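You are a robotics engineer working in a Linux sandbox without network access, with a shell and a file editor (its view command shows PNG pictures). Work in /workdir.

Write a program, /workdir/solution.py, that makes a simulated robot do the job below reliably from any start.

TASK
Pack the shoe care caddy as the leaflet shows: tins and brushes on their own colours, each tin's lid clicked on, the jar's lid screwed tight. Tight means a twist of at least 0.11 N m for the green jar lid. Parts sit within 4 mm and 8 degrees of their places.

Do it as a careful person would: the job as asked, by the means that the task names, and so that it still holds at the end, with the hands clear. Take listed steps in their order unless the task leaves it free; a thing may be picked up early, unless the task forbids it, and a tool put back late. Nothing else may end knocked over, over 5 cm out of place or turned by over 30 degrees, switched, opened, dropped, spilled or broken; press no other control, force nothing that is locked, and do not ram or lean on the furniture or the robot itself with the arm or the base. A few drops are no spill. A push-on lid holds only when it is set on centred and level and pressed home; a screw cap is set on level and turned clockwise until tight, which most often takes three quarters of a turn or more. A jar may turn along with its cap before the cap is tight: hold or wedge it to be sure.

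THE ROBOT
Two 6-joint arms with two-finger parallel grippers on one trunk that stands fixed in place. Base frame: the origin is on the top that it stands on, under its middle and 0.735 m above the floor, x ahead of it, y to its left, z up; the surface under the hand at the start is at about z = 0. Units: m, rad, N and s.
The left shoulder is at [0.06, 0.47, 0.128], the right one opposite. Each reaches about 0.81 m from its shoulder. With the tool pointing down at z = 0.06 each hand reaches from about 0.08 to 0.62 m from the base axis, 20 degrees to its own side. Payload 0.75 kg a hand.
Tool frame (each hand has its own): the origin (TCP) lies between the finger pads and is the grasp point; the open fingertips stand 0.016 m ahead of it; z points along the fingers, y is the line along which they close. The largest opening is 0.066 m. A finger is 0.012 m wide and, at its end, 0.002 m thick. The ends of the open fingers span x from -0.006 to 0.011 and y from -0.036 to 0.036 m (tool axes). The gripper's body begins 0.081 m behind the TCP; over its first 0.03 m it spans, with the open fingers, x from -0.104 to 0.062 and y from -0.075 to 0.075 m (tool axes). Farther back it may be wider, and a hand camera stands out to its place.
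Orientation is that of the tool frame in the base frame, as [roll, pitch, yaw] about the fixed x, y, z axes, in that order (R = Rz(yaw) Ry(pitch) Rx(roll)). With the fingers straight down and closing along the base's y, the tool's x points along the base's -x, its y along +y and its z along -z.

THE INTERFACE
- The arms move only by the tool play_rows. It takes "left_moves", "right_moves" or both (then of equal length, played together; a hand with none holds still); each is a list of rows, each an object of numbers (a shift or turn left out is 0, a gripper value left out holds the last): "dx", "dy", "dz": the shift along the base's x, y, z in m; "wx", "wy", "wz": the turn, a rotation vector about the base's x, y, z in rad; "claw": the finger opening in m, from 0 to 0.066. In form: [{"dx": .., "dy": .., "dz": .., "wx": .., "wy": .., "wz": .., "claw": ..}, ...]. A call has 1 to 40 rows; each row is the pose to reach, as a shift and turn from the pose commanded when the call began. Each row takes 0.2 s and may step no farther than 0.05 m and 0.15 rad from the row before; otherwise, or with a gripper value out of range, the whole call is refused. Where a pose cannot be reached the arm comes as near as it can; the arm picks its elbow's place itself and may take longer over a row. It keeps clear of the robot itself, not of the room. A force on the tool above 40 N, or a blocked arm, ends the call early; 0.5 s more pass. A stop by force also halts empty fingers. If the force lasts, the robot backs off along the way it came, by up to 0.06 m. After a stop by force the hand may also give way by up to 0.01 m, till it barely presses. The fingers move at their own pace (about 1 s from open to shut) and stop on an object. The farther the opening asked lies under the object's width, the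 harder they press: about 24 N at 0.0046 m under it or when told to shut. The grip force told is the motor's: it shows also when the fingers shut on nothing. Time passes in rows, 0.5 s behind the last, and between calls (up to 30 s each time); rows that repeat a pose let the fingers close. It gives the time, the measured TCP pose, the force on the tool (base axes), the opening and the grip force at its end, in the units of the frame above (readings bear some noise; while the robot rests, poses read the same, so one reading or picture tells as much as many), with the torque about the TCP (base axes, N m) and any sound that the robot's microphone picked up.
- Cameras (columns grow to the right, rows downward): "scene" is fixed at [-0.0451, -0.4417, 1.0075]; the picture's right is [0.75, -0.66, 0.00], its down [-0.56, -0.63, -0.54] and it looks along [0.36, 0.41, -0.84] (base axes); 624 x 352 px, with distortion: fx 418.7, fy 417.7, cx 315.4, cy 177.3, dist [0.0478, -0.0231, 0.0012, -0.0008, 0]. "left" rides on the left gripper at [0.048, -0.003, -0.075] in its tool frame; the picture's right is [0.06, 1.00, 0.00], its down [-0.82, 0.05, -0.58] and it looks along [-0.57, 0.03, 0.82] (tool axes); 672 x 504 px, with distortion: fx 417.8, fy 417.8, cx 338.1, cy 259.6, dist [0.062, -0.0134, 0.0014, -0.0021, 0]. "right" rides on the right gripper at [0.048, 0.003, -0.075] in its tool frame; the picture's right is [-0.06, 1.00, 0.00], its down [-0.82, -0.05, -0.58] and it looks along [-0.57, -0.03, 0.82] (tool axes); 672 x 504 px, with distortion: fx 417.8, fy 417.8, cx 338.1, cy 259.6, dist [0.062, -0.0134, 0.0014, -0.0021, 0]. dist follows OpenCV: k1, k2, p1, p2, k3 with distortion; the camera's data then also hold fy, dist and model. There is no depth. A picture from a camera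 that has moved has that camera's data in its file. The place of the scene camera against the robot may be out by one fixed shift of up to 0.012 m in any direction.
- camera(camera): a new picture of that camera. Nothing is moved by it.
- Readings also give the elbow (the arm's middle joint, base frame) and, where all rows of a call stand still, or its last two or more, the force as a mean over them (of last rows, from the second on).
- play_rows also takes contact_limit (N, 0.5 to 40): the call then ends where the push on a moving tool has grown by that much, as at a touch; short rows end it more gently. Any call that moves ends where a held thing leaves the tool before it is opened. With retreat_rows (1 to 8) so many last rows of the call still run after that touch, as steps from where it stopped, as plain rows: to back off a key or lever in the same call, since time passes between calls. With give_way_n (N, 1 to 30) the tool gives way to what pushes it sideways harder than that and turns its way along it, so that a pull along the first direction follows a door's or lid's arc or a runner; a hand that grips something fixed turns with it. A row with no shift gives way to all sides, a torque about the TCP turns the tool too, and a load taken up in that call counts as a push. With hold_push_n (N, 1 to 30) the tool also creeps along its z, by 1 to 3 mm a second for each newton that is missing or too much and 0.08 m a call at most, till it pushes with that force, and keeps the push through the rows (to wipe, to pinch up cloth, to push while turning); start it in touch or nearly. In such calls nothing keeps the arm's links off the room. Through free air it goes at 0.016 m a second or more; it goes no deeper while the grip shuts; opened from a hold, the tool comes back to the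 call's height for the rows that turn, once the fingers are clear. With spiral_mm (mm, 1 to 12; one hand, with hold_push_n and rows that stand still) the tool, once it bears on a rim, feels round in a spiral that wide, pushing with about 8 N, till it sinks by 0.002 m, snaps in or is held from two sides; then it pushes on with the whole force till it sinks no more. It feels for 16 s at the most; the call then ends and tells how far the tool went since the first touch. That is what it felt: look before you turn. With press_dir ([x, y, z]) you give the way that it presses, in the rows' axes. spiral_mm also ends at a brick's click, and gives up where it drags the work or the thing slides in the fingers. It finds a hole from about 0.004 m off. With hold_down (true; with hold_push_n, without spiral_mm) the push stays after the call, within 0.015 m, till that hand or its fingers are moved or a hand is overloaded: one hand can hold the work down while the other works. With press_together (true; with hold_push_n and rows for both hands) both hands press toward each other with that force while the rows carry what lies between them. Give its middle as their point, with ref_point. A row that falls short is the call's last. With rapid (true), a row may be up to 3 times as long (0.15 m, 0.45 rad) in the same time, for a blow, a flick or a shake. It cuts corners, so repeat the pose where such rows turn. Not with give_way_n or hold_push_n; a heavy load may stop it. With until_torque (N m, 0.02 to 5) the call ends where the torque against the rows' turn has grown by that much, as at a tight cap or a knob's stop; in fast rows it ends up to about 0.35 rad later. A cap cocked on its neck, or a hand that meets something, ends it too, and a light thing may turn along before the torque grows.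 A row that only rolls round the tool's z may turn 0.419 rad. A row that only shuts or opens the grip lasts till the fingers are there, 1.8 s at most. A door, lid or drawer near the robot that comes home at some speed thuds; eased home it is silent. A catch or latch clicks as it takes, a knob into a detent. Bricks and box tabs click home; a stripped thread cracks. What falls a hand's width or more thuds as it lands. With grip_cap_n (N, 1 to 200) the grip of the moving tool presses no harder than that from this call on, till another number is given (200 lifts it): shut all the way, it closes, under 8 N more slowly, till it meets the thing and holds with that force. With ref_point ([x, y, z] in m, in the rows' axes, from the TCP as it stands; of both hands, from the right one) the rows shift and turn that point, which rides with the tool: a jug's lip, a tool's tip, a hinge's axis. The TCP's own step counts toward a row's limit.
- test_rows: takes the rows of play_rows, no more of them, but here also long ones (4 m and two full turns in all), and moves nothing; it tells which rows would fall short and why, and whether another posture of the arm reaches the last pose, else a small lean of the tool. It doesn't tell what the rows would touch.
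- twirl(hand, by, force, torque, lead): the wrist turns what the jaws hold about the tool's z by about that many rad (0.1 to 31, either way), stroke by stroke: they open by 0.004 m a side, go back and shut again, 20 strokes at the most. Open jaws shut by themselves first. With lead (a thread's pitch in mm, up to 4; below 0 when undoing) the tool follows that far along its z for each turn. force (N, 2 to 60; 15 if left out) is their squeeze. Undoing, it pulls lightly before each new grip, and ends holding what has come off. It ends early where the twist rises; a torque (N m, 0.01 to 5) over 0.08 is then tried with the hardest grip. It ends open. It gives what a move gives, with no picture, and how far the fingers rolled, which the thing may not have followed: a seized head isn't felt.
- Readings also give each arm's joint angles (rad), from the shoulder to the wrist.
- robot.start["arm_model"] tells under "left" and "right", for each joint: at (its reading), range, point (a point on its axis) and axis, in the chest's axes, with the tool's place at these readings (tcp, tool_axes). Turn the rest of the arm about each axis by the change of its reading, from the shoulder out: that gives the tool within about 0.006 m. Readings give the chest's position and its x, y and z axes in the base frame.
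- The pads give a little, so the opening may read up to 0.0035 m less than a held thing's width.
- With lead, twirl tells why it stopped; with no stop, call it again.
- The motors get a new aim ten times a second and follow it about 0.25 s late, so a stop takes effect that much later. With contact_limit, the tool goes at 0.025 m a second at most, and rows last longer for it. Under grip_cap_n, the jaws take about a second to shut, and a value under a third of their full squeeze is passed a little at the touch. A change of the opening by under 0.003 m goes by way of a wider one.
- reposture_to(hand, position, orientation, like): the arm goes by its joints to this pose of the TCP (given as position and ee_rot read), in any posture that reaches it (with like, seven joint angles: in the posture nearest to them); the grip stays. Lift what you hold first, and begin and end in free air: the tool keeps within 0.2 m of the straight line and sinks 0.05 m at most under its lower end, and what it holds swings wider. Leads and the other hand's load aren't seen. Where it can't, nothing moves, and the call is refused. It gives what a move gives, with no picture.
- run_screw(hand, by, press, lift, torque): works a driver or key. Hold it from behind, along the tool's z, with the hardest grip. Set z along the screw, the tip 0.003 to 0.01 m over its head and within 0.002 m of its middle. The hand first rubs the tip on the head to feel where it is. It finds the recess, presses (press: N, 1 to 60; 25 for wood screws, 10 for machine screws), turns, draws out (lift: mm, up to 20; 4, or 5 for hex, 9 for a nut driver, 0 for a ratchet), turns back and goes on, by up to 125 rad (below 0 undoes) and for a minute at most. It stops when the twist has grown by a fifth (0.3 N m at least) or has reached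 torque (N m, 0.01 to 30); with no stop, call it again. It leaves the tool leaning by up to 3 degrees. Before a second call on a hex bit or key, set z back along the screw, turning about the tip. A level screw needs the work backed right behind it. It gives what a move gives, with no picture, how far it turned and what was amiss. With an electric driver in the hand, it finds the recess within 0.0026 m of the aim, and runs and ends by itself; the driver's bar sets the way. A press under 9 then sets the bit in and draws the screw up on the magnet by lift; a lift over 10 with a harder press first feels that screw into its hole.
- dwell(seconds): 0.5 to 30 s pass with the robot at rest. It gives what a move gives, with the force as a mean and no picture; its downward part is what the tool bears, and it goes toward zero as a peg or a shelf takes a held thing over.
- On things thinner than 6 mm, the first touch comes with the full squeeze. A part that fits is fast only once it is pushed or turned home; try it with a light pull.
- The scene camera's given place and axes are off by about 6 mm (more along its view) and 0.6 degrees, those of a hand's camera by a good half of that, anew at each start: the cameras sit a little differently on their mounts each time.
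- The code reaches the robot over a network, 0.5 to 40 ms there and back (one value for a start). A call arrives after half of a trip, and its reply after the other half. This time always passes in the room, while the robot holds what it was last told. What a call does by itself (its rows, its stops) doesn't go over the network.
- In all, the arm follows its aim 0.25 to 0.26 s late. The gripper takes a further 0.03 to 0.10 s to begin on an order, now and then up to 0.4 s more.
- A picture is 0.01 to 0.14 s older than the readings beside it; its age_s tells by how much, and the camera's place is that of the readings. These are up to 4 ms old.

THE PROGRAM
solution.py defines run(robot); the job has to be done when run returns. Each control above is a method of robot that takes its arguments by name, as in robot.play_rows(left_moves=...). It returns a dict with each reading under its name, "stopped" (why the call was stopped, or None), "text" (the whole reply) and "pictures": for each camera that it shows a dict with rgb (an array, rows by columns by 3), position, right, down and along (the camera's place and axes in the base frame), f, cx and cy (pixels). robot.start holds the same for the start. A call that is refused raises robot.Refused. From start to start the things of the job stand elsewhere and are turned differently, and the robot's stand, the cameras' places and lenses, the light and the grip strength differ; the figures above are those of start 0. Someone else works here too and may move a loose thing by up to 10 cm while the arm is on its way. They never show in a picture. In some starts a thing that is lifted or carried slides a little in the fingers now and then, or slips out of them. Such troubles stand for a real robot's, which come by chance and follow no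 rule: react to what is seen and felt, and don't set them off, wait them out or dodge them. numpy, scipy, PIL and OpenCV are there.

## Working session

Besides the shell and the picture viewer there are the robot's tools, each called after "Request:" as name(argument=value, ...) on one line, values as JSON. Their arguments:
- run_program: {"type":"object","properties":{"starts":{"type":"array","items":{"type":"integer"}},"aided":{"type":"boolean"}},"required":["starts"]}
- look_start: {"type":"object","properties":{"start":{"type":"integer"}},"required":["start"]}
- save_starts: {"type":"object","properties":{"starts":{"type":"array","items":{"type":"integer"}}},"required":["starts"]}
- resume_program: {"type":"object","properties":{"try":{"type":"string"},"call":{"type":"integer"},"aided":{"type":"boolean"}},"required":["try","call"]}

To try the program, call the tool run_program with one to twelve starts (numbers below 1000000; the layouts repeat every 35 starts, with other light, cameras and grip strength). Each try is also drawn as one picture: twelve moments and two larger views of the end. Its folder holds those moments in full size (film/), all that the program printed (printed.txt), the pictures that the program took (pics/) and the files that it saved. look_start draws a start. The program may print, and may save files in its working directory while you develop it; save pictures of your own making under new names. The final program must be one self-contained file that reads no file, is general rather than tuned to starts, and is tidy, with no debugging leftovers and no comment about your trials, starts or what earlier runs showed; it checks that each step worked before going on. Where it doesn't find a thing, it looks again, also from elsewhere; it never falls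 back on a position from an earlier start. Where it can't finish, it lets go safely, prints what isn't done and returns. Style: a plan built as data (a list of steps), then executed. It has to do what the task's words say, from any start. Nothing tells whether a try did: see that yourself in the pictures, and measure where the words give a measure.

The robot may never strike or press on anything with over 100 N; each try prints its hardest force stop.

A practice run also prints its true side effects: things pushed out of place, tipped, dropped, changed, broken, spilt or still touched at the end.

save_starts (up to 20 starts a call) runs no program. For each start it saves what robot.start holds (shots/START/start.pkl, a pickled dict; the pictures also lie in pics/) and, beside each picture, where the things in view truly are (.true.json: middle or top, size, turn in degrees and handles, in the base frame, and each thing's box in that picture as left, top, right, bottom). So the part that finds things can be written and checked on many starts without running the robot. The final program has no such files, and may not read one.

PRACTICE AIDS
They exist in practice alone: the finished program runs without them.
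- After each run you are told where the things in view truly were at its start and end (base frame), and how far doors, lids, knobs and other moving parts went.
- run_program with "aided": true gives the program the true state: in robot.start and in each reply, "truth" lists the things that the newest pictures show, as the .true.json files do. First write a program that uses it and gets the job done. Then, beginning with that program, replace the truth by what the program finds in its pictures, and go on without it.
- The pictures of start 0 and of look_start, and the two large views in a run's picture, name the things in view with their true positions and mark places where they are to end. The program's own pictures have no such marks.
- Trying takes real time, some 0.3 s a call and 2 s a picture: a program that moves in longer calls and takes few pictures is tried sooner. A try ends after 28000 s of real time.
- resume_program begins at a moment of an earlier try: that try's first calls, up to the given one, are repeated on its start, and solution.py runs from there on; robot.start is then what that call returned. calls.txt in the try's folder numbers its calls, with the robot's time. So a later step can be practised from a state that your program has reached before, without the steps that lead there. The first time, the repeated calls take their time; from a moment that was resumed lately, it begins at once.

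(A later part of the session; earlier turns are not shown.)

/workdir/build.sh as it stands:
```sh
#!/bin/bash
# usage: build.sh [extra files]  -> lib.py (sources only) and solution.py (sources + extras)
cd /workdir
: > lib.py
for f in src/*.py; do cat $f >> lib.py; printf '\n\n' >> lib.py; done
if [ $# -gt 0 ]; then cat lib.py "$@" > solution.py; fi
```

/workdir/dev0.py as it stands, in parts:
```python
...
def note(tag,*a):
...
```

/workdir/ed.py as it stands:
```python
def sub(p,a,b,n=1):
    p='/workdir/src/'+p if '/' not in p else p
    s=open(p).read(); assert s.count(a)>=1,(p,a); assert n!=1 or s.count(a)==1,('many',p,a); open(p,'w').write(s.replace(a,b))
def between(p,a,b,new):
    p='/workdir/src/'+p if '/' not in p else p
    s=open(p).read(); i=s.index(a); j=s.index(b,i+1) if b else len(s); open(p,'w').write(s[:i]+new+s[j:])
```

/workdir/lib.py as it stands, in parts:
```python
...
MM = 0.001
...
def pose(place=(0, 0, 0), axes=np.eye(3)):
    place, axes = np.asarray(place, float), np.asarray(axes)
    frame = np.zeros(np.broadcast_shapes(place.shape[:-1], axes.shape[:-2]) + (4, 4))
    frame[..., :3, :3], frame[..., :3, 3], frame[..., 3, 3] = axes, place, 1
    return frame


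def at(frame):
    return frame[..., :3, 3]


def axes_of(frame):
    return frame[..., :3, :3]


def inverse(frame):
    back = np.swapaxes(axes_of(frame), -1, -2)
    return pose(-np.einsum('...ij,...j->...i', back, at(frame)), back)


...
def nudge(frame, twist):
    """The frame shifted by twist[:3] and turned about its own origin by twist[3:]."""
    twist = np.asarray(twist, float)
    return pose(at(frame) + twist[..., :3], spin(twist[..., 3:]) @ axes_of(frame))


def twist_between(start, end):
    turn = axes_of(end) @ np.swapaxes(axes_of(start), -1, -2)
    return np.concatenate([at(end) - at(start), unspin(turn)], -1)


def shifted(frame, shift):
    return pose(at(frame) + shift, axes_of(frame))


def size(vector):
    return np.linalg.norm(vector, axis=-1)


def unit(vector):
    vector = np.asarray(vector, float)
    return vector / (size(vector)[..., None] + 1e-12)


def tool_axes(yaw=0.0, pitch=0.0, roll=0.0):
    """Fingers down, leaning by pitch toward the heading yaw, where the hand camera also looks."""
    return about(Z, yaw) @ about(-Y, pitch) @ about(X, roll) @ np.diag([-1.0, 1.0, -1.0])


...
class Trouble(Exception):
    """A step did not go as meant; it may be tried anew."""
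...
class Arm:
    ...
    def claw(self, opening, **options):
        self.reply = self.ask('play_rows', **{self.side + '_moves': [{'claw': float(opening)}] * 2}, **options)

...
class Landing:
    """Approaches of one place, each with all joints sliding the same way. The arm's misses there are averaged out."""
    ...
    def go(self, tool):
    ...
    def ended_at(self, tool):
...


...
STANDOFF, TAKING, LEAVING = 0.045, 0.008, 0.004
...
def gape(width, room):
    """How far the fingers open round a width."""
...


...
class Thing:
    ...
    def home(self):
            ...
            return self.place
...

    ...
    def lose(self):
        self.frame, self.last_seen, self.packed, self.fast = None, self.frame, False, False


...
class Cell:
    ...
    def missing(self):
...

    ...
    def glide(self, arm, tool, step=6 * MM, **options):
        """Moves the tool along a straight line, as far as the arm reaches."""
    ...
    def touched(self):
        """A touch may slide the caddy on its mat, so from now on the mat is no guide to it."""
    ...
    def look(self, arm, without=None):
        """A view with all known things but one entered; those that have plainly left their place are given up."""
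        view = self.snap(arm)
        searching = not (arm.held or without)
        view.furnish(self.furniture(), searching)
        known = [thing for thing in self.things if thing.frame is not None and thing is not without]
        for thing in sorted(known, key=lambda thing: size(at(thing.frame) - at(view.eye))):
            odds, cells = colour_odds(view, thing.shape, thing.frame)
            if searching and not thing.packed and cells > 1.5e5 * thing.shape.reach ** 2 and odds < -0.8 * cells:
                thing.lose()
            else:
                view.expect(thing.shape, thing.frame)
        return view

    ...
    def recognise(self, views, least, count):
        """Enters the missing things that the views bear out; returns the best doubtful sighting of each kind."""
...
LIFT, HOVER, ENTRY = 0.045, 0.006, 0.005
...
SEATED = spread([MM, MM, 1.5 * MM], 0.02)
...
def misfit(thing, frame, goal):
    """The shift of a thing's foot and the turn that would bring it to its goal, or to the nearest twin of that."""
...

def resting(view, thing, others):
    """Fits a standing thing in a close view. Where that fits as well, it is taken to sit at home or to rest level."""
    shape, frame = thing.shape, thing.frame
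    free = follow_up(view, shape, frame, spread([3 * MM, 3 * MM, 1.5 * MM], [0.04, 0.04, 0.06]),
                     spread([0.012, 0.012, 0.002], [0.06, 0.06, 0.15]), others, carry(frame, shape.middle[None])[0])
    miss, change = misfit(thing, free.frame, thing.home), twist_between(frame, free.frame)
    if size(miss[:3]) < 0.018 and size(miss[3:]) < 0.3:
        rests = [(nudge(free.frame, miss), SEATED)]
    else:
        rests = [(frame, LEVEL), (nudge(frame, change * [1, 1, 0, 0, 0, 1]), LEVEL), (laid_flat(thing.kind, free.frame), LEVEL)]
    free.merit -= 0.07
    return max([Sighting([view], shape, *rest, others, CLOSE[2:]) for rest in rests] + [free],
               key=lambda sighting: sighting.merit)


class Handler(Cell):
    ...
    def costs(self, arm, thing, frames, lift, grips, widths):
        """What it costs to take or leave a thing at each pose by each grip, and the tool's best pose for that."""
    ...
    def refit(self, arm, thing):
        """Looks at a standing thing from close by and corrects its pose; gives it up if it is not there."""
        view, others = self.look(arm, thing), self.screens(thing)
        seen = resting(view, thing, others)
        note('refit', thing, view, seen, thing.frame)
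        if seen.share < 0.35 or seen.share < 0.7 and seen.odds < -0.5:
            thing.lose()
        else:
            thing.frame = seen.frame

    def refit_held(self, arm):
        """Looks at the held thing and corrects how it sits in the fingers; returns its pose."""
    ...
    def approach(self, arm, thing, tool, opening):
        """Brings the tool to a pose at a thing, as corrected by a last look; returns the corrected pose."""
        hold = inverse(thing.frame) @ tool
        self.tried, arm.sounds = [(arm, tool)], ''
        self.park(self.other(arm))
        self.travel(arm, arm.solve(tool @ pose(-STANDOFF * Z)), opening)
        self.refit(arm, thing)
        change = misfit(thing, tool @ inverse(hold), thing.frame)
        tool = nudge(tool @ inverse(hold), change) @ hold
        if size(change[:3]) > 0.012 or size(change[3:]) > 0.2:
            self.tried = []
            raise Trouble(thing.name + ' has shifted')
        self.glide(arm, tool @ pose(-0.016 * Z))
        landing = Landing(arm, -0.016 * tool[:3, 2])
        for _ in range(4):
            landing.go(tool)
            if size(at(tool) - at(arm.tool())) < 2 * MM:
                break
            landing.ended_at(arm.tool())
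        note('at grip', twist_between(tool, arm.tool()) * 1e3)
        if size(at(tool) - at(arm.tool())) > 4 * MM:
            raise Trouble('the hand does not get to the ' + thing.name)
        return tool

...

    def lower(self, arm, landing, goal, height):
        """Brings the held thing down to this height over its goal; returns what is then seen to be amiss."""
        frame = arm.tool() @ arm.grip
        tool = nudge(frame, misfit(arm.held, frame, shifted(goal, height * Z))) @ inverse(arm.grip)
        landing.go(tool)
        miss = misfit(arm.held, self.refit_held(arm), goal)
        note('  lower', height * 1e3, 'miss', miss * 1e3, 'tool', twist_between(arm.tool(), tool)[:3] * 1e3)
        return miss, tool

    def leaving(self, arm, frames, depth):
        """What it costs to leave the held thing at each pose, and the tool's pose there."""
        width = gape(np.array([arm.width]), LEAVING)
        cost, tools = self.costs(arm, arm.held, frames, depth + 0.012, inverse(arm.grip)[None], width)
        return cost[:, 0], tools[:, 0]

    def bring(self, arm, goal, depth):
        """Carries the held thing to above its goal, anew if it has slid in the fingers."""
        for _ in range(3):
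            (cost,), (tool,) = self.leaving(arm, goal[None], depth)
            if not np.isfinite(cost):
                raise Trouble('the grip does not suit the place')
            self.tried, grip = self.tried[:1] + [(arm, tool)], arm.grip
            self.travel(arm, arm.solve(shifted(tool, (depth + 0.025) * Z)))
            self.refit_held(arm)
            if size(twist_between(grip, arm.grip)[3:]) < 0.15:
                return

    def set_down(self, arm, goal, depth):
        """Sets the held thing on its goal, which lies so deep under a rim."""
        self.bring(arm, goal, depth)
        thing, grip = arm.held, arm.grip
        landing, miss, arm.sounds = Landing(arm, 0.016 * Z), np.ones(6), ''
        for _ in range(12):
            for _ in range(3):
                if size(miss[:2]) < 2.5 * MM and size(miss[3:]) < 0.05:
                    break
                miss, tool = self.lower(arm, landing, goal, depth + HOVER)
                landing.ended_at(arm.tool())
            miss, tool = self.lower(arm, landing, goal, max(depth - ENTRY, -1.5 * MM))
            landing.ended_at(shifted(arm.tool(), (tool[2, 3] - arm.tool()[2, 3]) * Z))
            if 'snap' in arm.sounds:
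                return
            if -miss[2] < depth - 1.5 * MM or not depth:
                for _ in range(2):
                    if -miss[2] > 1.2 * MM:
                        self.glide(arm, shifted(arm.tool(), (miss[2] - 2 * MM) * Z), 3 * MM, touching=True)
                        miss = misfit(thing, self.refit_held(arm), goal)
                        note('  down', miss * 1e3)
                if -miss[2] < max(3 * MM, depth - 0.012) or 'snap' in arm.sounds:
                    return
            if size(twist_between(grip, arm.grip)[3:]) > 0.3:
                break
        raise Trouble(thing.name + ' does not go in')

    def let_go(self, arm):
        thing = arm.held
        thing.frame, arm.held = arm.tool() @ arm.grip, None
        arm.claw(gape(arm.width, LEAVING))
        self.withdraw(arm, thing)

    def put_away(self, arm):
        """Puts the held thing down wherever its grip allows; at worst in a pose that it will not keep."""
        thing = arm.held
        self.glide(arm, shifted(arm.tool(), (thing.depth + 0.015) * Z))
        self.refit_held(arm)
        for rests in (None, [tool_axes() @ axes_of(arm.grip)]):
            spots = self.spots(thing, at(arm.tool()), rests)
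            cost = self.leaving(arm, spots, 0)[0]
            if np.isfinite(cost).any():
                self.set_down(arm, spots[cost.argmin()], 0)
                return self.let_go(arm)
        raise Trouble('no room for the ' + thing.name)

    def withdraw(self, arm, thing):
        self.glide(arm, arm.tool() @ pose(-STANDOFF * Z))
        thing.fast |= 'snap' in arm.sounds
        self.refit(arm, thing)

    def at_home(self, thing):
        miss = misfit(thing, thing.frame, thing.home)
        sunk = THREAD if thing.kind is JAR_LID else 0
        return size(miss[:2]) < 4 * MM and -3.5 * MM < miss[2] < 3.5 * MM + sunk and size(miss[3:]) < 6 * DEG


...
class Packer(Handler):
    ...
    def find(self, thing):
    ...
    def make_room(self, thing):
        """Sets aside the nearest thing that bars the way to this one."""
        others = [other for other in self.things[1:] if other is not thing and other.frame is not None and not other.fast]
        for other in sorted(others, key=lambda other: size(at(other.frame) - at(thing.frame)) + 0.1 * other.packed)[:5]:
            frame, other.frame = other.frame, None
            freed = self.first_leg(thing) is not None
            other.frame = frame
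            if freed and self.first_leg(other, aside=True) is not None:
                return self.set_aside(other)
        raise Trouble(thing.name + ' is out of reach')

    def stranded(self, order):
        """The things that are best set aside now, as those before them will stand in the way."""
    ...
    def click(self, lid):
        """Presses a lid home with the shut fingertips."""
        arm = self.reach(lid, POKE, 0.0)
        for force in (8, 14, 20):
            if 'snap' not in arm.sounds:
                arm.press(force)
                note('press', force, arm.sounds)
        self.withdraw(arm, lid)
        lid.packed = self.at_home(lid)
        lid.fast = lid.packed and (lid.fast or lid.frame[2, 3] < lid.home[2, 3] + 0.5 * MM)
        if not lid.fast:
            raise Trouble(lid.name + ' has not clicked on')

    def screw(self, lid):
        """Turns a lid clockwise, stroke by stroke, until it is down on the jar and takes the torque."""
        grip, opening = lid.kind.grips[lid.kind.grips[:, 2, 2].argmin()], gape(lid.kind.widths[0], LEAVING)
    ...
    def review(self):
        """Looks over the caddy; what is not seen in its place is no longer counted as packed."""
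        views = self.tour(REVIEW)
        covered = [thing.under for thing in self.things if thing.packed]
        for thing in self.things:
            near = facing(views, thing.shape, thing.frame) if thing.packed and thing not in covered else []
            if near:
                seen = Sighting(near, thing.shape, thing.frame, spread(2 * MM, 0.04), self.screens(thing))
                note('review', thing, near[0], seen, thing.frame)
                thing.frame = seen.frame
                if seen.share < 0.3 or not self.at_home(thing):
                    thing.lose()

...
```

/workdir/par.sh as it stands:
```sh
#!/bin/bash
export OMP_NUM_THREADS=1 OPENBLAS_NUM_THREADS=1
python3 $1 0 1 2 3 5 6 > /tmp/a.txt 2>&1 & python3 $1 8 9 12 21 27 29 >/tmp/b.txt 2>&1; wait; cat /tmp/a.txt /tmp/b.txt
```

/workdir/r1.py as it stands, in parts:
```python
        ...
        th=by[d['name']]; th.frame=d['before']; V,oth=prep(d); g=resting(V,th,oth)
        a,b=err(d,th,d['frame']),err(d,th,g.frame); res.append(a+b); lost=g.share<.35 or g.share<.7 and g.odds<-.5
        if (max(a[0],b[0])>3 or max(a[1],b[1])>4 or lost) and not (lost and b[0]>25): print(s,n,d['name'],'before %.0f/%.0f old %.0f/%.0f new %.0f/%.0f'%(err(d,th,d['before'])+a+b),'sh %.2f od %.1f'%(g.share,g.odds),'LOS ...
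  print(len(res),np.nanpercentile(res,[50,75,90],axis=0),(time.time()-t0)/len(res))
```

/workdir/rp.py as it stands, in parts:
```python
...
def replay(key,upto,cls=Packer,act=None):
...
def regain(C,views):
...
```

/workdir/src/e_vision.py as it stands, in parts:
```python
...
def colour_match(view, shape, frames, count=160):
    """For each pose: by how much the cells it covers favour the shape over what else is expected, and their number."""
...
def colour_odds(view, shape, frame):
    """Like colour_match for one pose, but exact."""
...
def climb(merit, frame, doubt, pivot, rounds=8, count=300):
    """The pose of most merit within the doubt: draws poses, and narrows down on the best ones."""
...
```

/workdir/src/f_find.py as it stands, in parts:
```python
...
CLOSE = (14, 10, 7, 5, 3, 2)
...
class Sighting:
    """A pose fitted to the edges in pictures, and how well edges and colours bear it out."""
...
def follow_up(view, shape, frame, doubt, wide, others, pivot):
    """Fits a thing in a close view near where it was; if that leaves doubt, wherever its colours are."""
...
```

```bash
cd /workdir && cat > e1.py <<'E'
from ed import *
between('f_find.py','def follow_up','def matched_gain','''def follow_up(view, shape, frame, doubt, wide, others, pivot):
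    """Fits a thing in a close view near where it was; if that leaves doubt, also where its colours are, or slid lengthwise."""
    def better(start):
        again = Sighting([view], shape, start, doubt, others, CLOSE, pivot)
        return again if again.merit > seen.merit + 0.05 else seen

    seen = Sighting([view], shape, frame, doubt, others, CLOSE, pivot)
    if seen.share < 0.75:
        seen = better(climb(lambda frames: colour_match(view, shape, frames, 500)[0], frame, wide, pivot, 10)[1])
    if seen.share < 0.92:
        slides = pose(np.outer(np.arange(-7, 8) * 0.1 * shape.reach, np.eye(3)[(shape.high - shape.low).argmax()]))
        seen = better(max(seen.frame @ slides, key=lambda frame: colour_odds(view, shape, frame)[0]))
    return seen


''')
E
python3 e1.py && ./build.sh && export OMP_NUM_THREADS=1; (python3 r1.py 021 35 36 37 40 42 >/tmp/a.txt 2>&1 & python3 r1.py 021 47 51 56 61 64 >/tmp/b.txt 2>&1; wait); cat /tmp/a.txt /tmp/b.txt
```

```text
35 7 first dauber before 25/6 old 40/3 new 45/0 sh 0.40 od 0.3 
35 17 second dauber before 2/7 old 8/2 new 2/1 sh 0.83 od 2.3 
35 24 second dauber before 24/3 old 7/0 new 14/2 sh 0.41 od 2.4 
35 25 second dauber before 18/3 old 16/3 new 1/0 sh 0.69 od 2.7 
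35 111 beige brush before 19/28 old 7/21 new 32/20 sh 0.42 od 2.0 
35 169 yellow lid before 88/15 old 86/15 new 6/0 sh 0.32 od 2.1 LOST
36 45 eraser before 10/10 old 9/11 new 11/10 sh 0.48 od 2.1 
37 60 red tin before 66/0 old 32/0 new 0/0 sh 0.87 od 2.0 
37 122 jar lid before 1/0 old 2/1 new 1/4 sh 0.71 od 2.3 
40 15 second dauber before 0/0 old 4/1 new 4/1 sh 0.88 od 2.5 
40 21 horn before 4/1 old 3/1 new 4/1 sh 0.81 od 2.7 
40 63 red tin before 0/0 old 3/9 new 1/0 sh 0.67 od 2.1 
40 103 blue lid before 0/1 old 7/0 new 2/1 sh 0.68 od 1.5 
40 104 blue lid before 7/0 old 1/3 new 1/6 sh 0.73 od 1.4 
40 139 blue lid before 1/0 old 7/0 new 1/0 sh 0.75 od 1.4 
40 140 blue lid before 7/0 old 7/0 new 6/0 sh 0.97 od 1.5 
40 149 blue lid before 1/0 old 6/0 new 0/1 sh 0.68 od 1.8 
42 5 first dauber before 29/0 old 12/2 new 19/6 sh 0.37 od 2.4 
42 17 second dauber before 22/0 old 5/1 new 9/1 sh 0.49 od 1.2 
205 [[0.8 0.3 0.8 0.3]
 [1.4 0.9 1.3 0.8]
 [4.4 1.9 2.3 1.4]] 0.166091791013392
47 25 second dauber before 28/0 old 16/5 new 20/9 sh 0.40 od 2.2 
47 75 red tin before 2/0 old 3/0 new 3/0 sh 0.80 od 1.9 
47 93 red lid before 1/0 old 4/1 new 4/1 sh 0.99 od 1.4 
47 139 jar lid before 1/0 old 1/1 new 1/4 sh 0.71 od 2.5 
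47 142 jar lid before 1/4 old 1/1 new 3/10 sh 0.80 od 2.7 
51 32 eraser before 0/0 old 4/0 new 3/0 sh 0.88 od 1.1 
51 175 jar lid before 1/0 old 1/5 new 1/5 sh 0.72 od 2.5 
56 17 second dauber before 25/1 old 9/0 new 6/1 sh 0.53 od 2.6 
56 63 second dauber before 79/85 old 65/71 new 59/71 sh 0.37 od 1.5 
56 100 black brush before 92/0 old 92/0 new 1/0 sh 0.96 od 2.8 
56 113 black brush before 4/8 old 3/11 new 1/0 sh 0.97 od 0.7 
56 114 black brush before 3/11 old 2/11 new 1/0 sh 0.95 od 0.4 
56 152 black brush before 4/9 old 5/8 new 6/8 sh 0.90 od 0.6 
56 215 yellow lid before 11/3 old 6/6 new 1/0 sh 0.90 od 2.6 
56 257 jar lid before 1/0 old 3/1 new 3/3 sh 0.65 od 2.6 
61 2 first dauber before 4/3 old 4/0 new 5/0 sh 0.75 od 2.0 
61 14 second dauber before 28/2 old 11/1 new 11/1 sh 0.50 od 2.2 
61 65 beige brush before 53/0 old 47/4 new 0/0 sh 0.93 od 2.8 
61 66 beige brush before 47/4 old 47/0 new 1/0 sh 0.99 od 2.9 
64 14 second dauber before 63/79 old 45/69 new 38/79 sh 0.38 od 0.1 
64 42 horn before 48/60 old 43/39 new 13/6 sh 0.38 od 2.7 
64 60 stick before 8/0 old 4/9 new 1/0 sh 0.86 od 2.4 
64 61 black brush before 55/0 old 24/0 new 1/0 sh 1.00 od 2.9 
64 62 black brush before 24/0 old 24/0 new 1/0 sh 0.99 od 2.7 
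64 72 black brush before 23/0 old 23/0 new 1/0 sh 0.99 od 2.2 
64 73 black brush before 23/0 old 20/0 new 0/0 sh 1.00 od 2.4 
64 99 black brush before 20/1 old 22/0 new 3/1 sh 1.00 od 2.7 
64 100 black brush before 22/0 old 22/0 new 1/0 sh 0.97 od 2.6 
64 105 black brush before 20/1 old 20/0 new 0/1 sh 1.00 od 2.4 
64 106 black brush before 20/0 old 18/0 new 18/0 sh 0.78 od 2.1 
64 172 blue lid before 1/0 old 7/0 new 1/2 sh 0.80 od 1.3 
64 173 blue lid before 5/0 old 5/0 new 5/2 sh 0.95 od 1.6 
64 174 blue lid before 5/0 old 1/1 new 3/1 sh 0.77 od 1.4 
64 180 blue lid before 2/0 old 5/0 new 1/5 sh 0.77 od 1.8 
64 215 jar lid before 2/3 old 2/13 new 1/1 sh 0.84 od 2.6 
64 218 jar lid before 0/3 old 2/1 new 1/5 sh 0.74 od 2.5 
273 [[0.9 0.3 0.9 0.3]
 [1.6 0.8 1.3 0.8]
 [5.  1.8 2.3 1.6]] 0.16034807652344196
```

```bash
cd /workdir && cat > e1.py <<'E'
from ed import *
sub('h_pack.py','''        rests = [(nudge(free.frame, miss), SEATED)]
''','''        rests = [(nudge(free.frame, miss), SEATED), (nudge(frame, misfit(thing, frame, thing.home) * [1, 1, 0, 1, 1, 1]), SEATED)]
''')
sub('h_pack.py','others, CLOSE[2:]) for rest','others, CLOSE) for rest')
sub('h_pack.py','''        if seen.share < 0.35 or seen.share < 0.7 and seen.odds < -0.5:
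            thing.lose()
        else:
            thing.frame = seen.frame
''','''        moved = size(at(seen.frame) - at(thing.frame)) > 4 * MM
        if seen.share < (0.7 if seen.odds < -0.5 else 0.55 if moved else 0.35):
            thing.lose()
        else:
            thing.frame = seen.frame
''')
sub('h_pack.py','''        change = misfit(thing, tool @ inverse(hold), thing.frame)
        tool = nudge(tool @ inverse(hold), change) @ hold
        if size(change[:3]) > 0.012 or size(change[3:]) > 0.2:
            self.tried = []
            raise Trouble(thing.name + ' has shifted')
''','''        change = np.ones(6) if thing.frame is None else misfit(thing, tool @ inverse(hold), thing.frame)
        if size(change[:3]) > 0.012 or size(change[3:]) > 0.2:
            self.tried = []
            thing.lose()
            raise Trouble(thing.name + ' is not where it was')
        tool = nudge(tool @ inverse(hold), change) @ hold
''')
between('h_pack.py','''    def lower(self''','''    def leaving(self''','''    def lower(self, arm, landing, goal, height, touching):
        """Brings the held thing down to this height over its goal; returns what is then seen to be amiss."""
        frame, hold = arm.tool() @ arm.grip, inverse(arm.grip)
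        aim = nudge(frame, misfit(arm.held, frame, shifted(goal, height * Z)))
        landing.go(aim @ hold)
        if touching:
            self.touched()
        miss = misfit(arm.held, self.refit_held(arm), goal)
        error = twist_between(aim, arm.tool() @ inverse(hold)) * ([1, 1, 0, 0, 0, 1] if touching else 1)
        landing.ended_at(nudge(aim, error) @ hold)
        note('  lower', height * 1e3, 'miss', miss * 1e3, 'arm', error[:3] * 1e3)
        return miss

    def sink(self, arm, goal, miss):
        """Lowers the held thing to its goal, a short way at a time, as long as it follows; returns the way left."""
        left = -miss[2]
        for step in range(4):
            if left < 1.2 * MM or 'snap' in arm.sounds:
                break
            self.glide(arm, shifted(arm.tool(), -min(left + 2 * MM, 0.015) * Z), 3 * MM, touching=True)
            self.touched()
            before, left = left, -misfit(arm.held, self.refit_held(arm), goal)[2]
            note('  down', misfit(arm.held, arm.tool() @ arm.grip, goal) * 1e3)
            if step and before - left < 2 * MM:
                break
        return left

''')
sub('h_pack.py','''        cost, tools = self.costs(arm, arm.held, frames, depth + 0.012, inverse(arm.grip)[None], width)
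        return cost[:, 0], tools[:, 0]''','''        cost, tools = self.costs(arm, arm.held, shifted(frames, 2.5 * MM * Z), depth + 0.01, inverse(arm.grip)[None], width)
        return cost[:, 0], tools[:, 0]''')
sub('h_pack.py','shifted(tool, (depth + 0.025) * Z)','shifted(tool, (depth + 0.022) * Z)')
between('h_pack.py','''    def set_down(self''','''    def at_home(self''','''    def set_down(self, arm, goal, depth):
        """Sets the held thing on its goal, which lies so deep under a rim; where it meets the rim, it tries beside."""
        self.bring(arm, goal, depth)
        thing, first_grip = arm.held, arm.grip
        landing, miss, knocks, arm.sounds = Landing(arm, 0.016 * Z), np.ones(6), [], ''
        for _ in range(16):
            offset = likeliest(knocks)
            for _ in range(3):
                if size(miss[:2]) < 3.5 * MM and size(miss[3:]) < 0.05:
                    break
                miss = self.lower(arm, landing, goal, depth + HOVER, False)
            grip = arm.grip
            miss = self.lower(arm, landing, shifted(goal, offset), max(depth - ENTRY, -1.5 * MM), True)
            miss[:3] -= offset
            if -miss[2] < depth - 1.5 * MM or not depth:
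                if self.sink(arm, goal, miss) < max(3 * MM, depth - 0.012) or not depth:
                    return
            if 'snap' in arm.sounds:
                return
            knocks.append((-miss[:3], axes_of(arm.tool()) @ twist_between(grip, arm.grip)[3:]))
            miss = misfit(thing, arm.tool() @ arm.grip, goal)
            if size(twist_between(first_grip, arm.grip)[3:]) > 0.3:
                break
        raise Trouble(thing.name + ' does not go in')

    def let_go(self, arm):
        thing = arm.held
        thing.frame, arm.held = arm.tool() @ arm.grip, None
        arm.claw(gape(arm.width, LEAVING))
        self.withdraw(arm, thing)

    def put_away(self, arm):
        """Puts the held thing down wherever its grip allows; at worst in a pose that it will not keep, or from a height."""
        thing = arm.held
        self.glide(arm, shifted(arm.tool(), (thing.depth + 0.015) * Z))
        self.refit_held(arm)
        askew = [tool_axes() @ axes_of(arm.grip)]
        for rests, height in ((None, 0), (None, 0.005), (askew, 0), (askew, 0.01), (askew, 0.025)):
            spots = shifted(self.spots(thing, at(arm.tool()), rests), height * Z)
            cost = self.leaving(arm, spots, 0)[0]
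            if np.isfinite(cost).any():
                self.set_down(arm, spots[cost.argmin()], 0)
                return self.let_go(arm)
        raise Trouble('no room for the ' + thing.name)

    def withdraw(self, arm, thing):
        """Backs off a thing and sees how it stands; a lid that was heard to snap is home."""
        self.glide(arm, arm.tool() @ pose(-STANDOFF * Z))
        if thing.under is not None and 'snap' in arm.sounds:
            thing.frame, thing.packed, thing.fast = thing.home, True, True
        else:
            self.refit(arm, thing)

''')
sub('h_pack.py','''def resting(''','''def likeliest(knocks):
    """Where a pocket most likely is, given where a thing met its rim, and how that tilted it in the fingers."""
    offsets = np.mgrid[-3:3.1:0.25, -3:3.1:0.25, 0:1].reshape(3, -1).T * MM
    chance = np.exp(-(size(offsets) / (1.6 * MM)) ** 2)
    for place, tilt in knocks:
        away = offsets - place * [1, 1, 0]
        chance *= 1 - 0.6 * np.exp(-(size(away) / (0.8 * MM)) ** 2)
        if size(tilt) > 0.015:
            chance *= 1 + 0.7 * np.tanh(away @ unit(np.cross(tilt, Z)) / MM)
    return offsets[chance.argmax()]


def resting(''')
sub('d_models.py','''        self.frame, self.last_seen, self.packed, self.fast = None, self.frame, False, False''','''        """Gives up its pose; it is to be looked for there first, or at home if it was near that."""
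        if self.frame is not None:
            self.last_seen = self.home if size(at(self.frame) - at(self.home)) < 0.02 else self.frame
        self.frame, self.packed, self.fast = None, False, False''')
sub('i_job.py','''        self.let_go(arm)

    def set_aside''','''        self.let_go(arm)
        if stop is None:
            self.confirm(thing)

    def confirm(self, thing):
        """Whether a thing is at home; if one close look says no, it is looked at from other sides."""
        if thing.frame is None or not self.at_home(thing):
            thing.lose()
            self.find(thing)
        thing.packed = self.at_home(thing)
        return thing.packed

    def set_aside''')
sub('i_job.py','''        raise Trouble(thing.name + ' is out of reach')

    def stranded''','''        thing.lose()
        raise Trouble(thing.name + ' is out of reach')

    def stranded''')
sub('i_job.py','''        lid.packed = self.at_home(lid)
        lid.fast = lid.packed and (lid.fast or lid.frame[2, 3] < lid.home[2, 3] + 0.5 * MM)
        if not lid.fast:
            raise''','''        if not lid.fast:
            lid.lose()
            lid.fast = self.confirm(lid) and lid.frame[2, 3] < lid.home[2, 3] + 0.5 * MM
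        if not lid.fast:
            raise''')
sub('i_job.py','''            lid.packed = self.at_home(lid)
            if not lid.packed:
                break''','''            if not self.confirm(lid):
                break''')
sub('i_job.py','''                note('review', thing, near[0], seen, thing.frame)
                thing.frame = seen.frame
                if seen.share < 0.3 or not self.at_home(thing):
                    thing.lose()''','''                note('review', thing, near[0], seen, thing.frame)
                thing.frame = seen.frame
                if seen.share < 0.3 or not self.at_home(thing):
                    thing.lose()''')
E
python3 e1.py && ./build.sh && export OMP_NUM_THREADS=1; sed -i 's/lost=g.share<.35 or g.share<.7 and g.odds<-.5/lost=g.share<(.7 if g.odds<-.5 else .55 if size(at(g.frame)-at(d["before"]))>.004 else .35)/; s/and not (lost and b\[0\]>25)/and not (lost and b[0]>5)/' r1.py; (python3 r1.py 021 35 36 37 40 42 >/tmp/a.txt 2>&1 & python3 r1.py 021 47 51 56 61 64 >/tmp/b.txt 2>&1; wait); cat /tmp/a.txt /tmp/b.txt; python3 -c "
from lib import *
k=[]
for i in range(12):
    o=likeliest(k); print(o[:2]*1e3,end=' '); k.append((o,np.zeros(3)))
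print(likeliest([(np.zeros(3),np.array([-.03,0,0]))]))"
```

```text
35 17 second dauber before 2/7 old 8/2 new 2/1 sh 0.83 od 2.3 
35 25 second dauber before 18/3 old 16/3 new 1/0 sh 0.69 od 2.7 
35 169 yellow lid before 88/15 old 86/15 new 5/0 sh 0.43 od 2.2 LOST
36 45 eraser before 10/10 old 9/11 new 11/10 sh 0.49 od 2.1 
37 60 red tin before 66/0 old 32/0 new 0/0 sh 0.86 od 2.0 
40 15 second dauber before 0/0 old 4/1 new 4/1 sh 0.88 od 2.5 
40 21 horn before 4/1 old 3/1 new 4/1 sh 0.84 od 2.7 
40 63 red tin before 0/0 old 3/9 new 1/0 sh 0.67 od 2.1 
40 103 blue lid before 0/1 old 7/0 new 2/0 sh 0.80 od 1.5 
40 104 blue lid before 7/0 old 1/3 new 1/6 sh 0.73 od 1.4 
40 139 blue lid before 1/0 old 7/0 new 1/0 sh 0.75 od 1.4 
40 140 blue lid before 7/0 old 7/0 new 6/0 sh 0.97 od 1.5 
40 149 blue lid before 1/0 old 6/0 new 0/0 sh 0.69 od 1.8 
205 [[0.8 0.3 0.8 0.3]
 [1.4 0.9 1.3 0.8]
 [4.4 1.9 2.4 1.4]] 0.1523475088724276
47 75 red tin before 2/0 old 3/0 new 3/0 sh 0.80 od 1.9 
47 93 red lid before 1/0 old 4/1 new 4/1 sh 0.99 od 1.4 
47 139 jar lid before 1/0 old 1/1 new 1/4 sh 0.71 od 2.5 
51 32 eraser before 0/0 old 4/0 new 4/0 sh 0.83 od 1.1 
51 175 jar lid before 1/0 old 1/5 new 1/5 sh 0.72 od 2.5 
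56 100 black brush before 92/0 old 92/0 new 1/0 sh 0.96 od 2.8 
56 113 black brush before 4/8 old 3/11 new 1/0 sh 0.97 od 0.7 
56 114 black brush before 3/11 old 2/11 new 1/0 sh 0.95 od 0.4 
56 152 black brush before 4/9 old 5/8 new 2/1 sh 0.85 od 0.6 
56 215 yellow lid before 11/3 old 6/6 new 1/0 sh 0.90 od 2.6 
61 2 first dauber before 4/3 old 4/0 new 5/0 sh 0.75 od 2.0 
61 65 beige brush before 53/0 old 47/4 new 0/0 sh 0.93 od 2.8 
61 66 beige brush before 47/4 old 47/0 new 1/0 sh 0.99 od 2.9 
64 42 horn before 48/60 old 43/39 new 14/6 sh 0.62 od 2.7 
64 60 stick before 8/0 old 4/9 new 1/0 sh 0.86 od 2.4 
64 61 black brush before 55/0 old 24/0 new 1/0 sh 1.00 od 2.9 
64 62 black brush before 24/0 old 24/0 new 1/0 sh 0.99 od 2.7 
64 72 black brush before 23/0 old 23/0 new 1/0 sh 0.99 od 2.2 
64 73 black brush before 23/0 old 20/0 new 0/0 sh 1.00 od 2.4 
64 99 black brush before 20/1 old 22/0 new 3/1 sh 1.00 od 2.7 
64 100 black brush before 22/0 old 22/0 new 1/0 sh 0.97 od 2.6 
64 105 black brush before 20/1 old 20/0 new 0/1 sh 1.00 od 2.4 
64 106 black brush before 20/0 old 18/0 new 18/0 sh 0.78 od 2.1 
64 172 blue lid before 1/0 old 7/0 new 1/2 sh 0.80 od 1.3 
64 173 blue lid before 5/0 old 5/0 new 5/2 sh 0.95 od 1.6 
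64 180 blue lid before 2/0 old 5/0 new 1/5 sh 0.77 od 1.8 
64 215 jar lid before 2/3 old 2/13 new 1/0 sh 0.79 od 2.6 
273 [[0.9 0.3 0.9 0.3]
 [1.6 0.8 1.3 0.7]
 [5.  1.8 2.3 1.4]] 0.16415488850939405
[0. 0.] [-0.75 -0.25] [0.75 0.5 ] [ 0.5  -0.75] [-0.5  1. ] [-0.5  -1.25] [ 1.25 -0.25] [-1.25  0.5 ] [0.5  1.25] [-1.25 -0.75] [ 0.5 -1.5] [1.5  0.75] [0.    0.001 0.   ]
```

```bash
cd /workdir && ./par.sh f11.py | grep -v horn.\\[; cat > c9.py <<'E'
from rp import *
for key,n in (('021:42',52),('021:56',52)):
    C,V=replay(key,n); regain(C,V); t=time.time()
    for least,count in((1.05,3),(.9,4)): d=C.recognise(V,least,count)
    print(key,len(V),[t.name for t in C.missing()],[g.merit for g in d],time.time()-t)
E
OMP_NUM_THREADS=1 python3 c9.py
```

```text
0 time 22 missing [] [] 
1 time 24 missing [] [] 
2 time 24 missing ['black brush'] ['0.72'] 
3 time 22 missing ['yellow lid'] ['0.66'] 
5 time 18 missing [] []  | black brush e16 tilt 0/0
6 time 21 missing [] [] 
8 time 22 missing [] []  | beige brush e2 tilt 14/9 | red tin e4 tilt 1/0 | blue tin e3 tilt 0/0 | blue lid e3 tilt 13/15
9 time 21 missing [] [] 
12 time 19 missing [] [] 
21 time 17 missing [] [] 
27 time 17 missing [] [] 
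29 time 14 missing [] [] Traceback (most recent call last):
  File "/workdir/c9.py", line 3, in <module>
    C,V=replay(key,n); regain(C,V); t=time.time()
        ~~~~~~^^^^^^^
  File "/workdir/rp.py", line 16, in replay
    V=(act or (lambda C,A:C.look(A)))(C,by[kw['camera']]); V.call=R.i+1; out.append(V)
  File "/workdir/rp.py", line 16, in <lambda>
    V=(act or (lambda C,A:C.look(A)))(C,by[kw['camera']]); V.call=R.i+1; out.append(V)
                          ~~~~~~^^^
  File "/workdir/lib.py", line 1388, in look
    view = self.snap(arm)
  File "/workdir/lib.py", line 1371, in snap
    at(expected), (12, 8, 8, 5, 3, 2, 2)[blur < 2:])
                  ~~~~~~~~~~~~~~~~~~~~~~^^^^^^^^^^^
TypeError: slice indices must be integers or None or have an __index__ method
```

```bash
cd /workdir && sed -i 's/(12, 8, 8, 5, 3, 2, 2)\[blur < 2:\]/(12, 8, 8, 5, 3, 2, 2)[int(blur < 2):]/' src/g_cell.py && ./build.sh && OMP_NUM_THREADS=1 python3 c9.py; cat p1.py
```

```text
021:42 24 [] [] 20.59801721572876
021:56 24 [] [] 19.93666100502014
from data import *
import time
P=pickle.load(open('poses.pkl','rb'))
ORDER=['first dauber','second dauber','horn','eraser','stick','black brush','beige brush','red tin','blue tin','yellow tin','red lid','blue lid','yellow lid','jar','jar lid']
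for s in map(int,sys.argv[1:]):
    C=load(s,Handler); by={t.name:t for t in C.things}; t0=time.time(); txt=''
    for A in C.arms: setq(A,A.rest)
    for n,F in P[s]:
        th=by[n] if by[n].frame is None else by['second dauber']; th.frame=F
    for n in ORDER:
        th=by[n]; legs=[]
        for k in range(4):
            th.frame=squared(th.kind,th.frame); p=C.first_leg(th)
            if p is None: legs.append('NONE'); break
            A,w,T,stop,c=p; G=th.entry if stop is None else stop; grip=inverse(th.frame)@T
            (c2,),(T2,)=C.costs(A,th,G[None],.03,grip[None],np.array([w+.008]))
            legs.append('%s%.1f(%.0f>%.0f)'%(A.side[0],c,np.arccos(-T[2,2].clip(-1,1))/DEG,np.arccos(-T2[0,2,2].clip(-1,1))/DEG)); th.frame=G
            if stop is None: break
        th.frame=th.home; th.packed=True
        if len(legs)>1 or legs[0]=='NONE' or c>1.2: txt+=' | %s %s'%(n.replace(' dauber',''),' '.join(legs))
    print(s,'%.0fs'%(time.time()-t0),txt,flush=True)
```

```bash
cd /workdir && ./build.sh dev0.py && cp -r src bak/c8b
```

```text
(no output)
```

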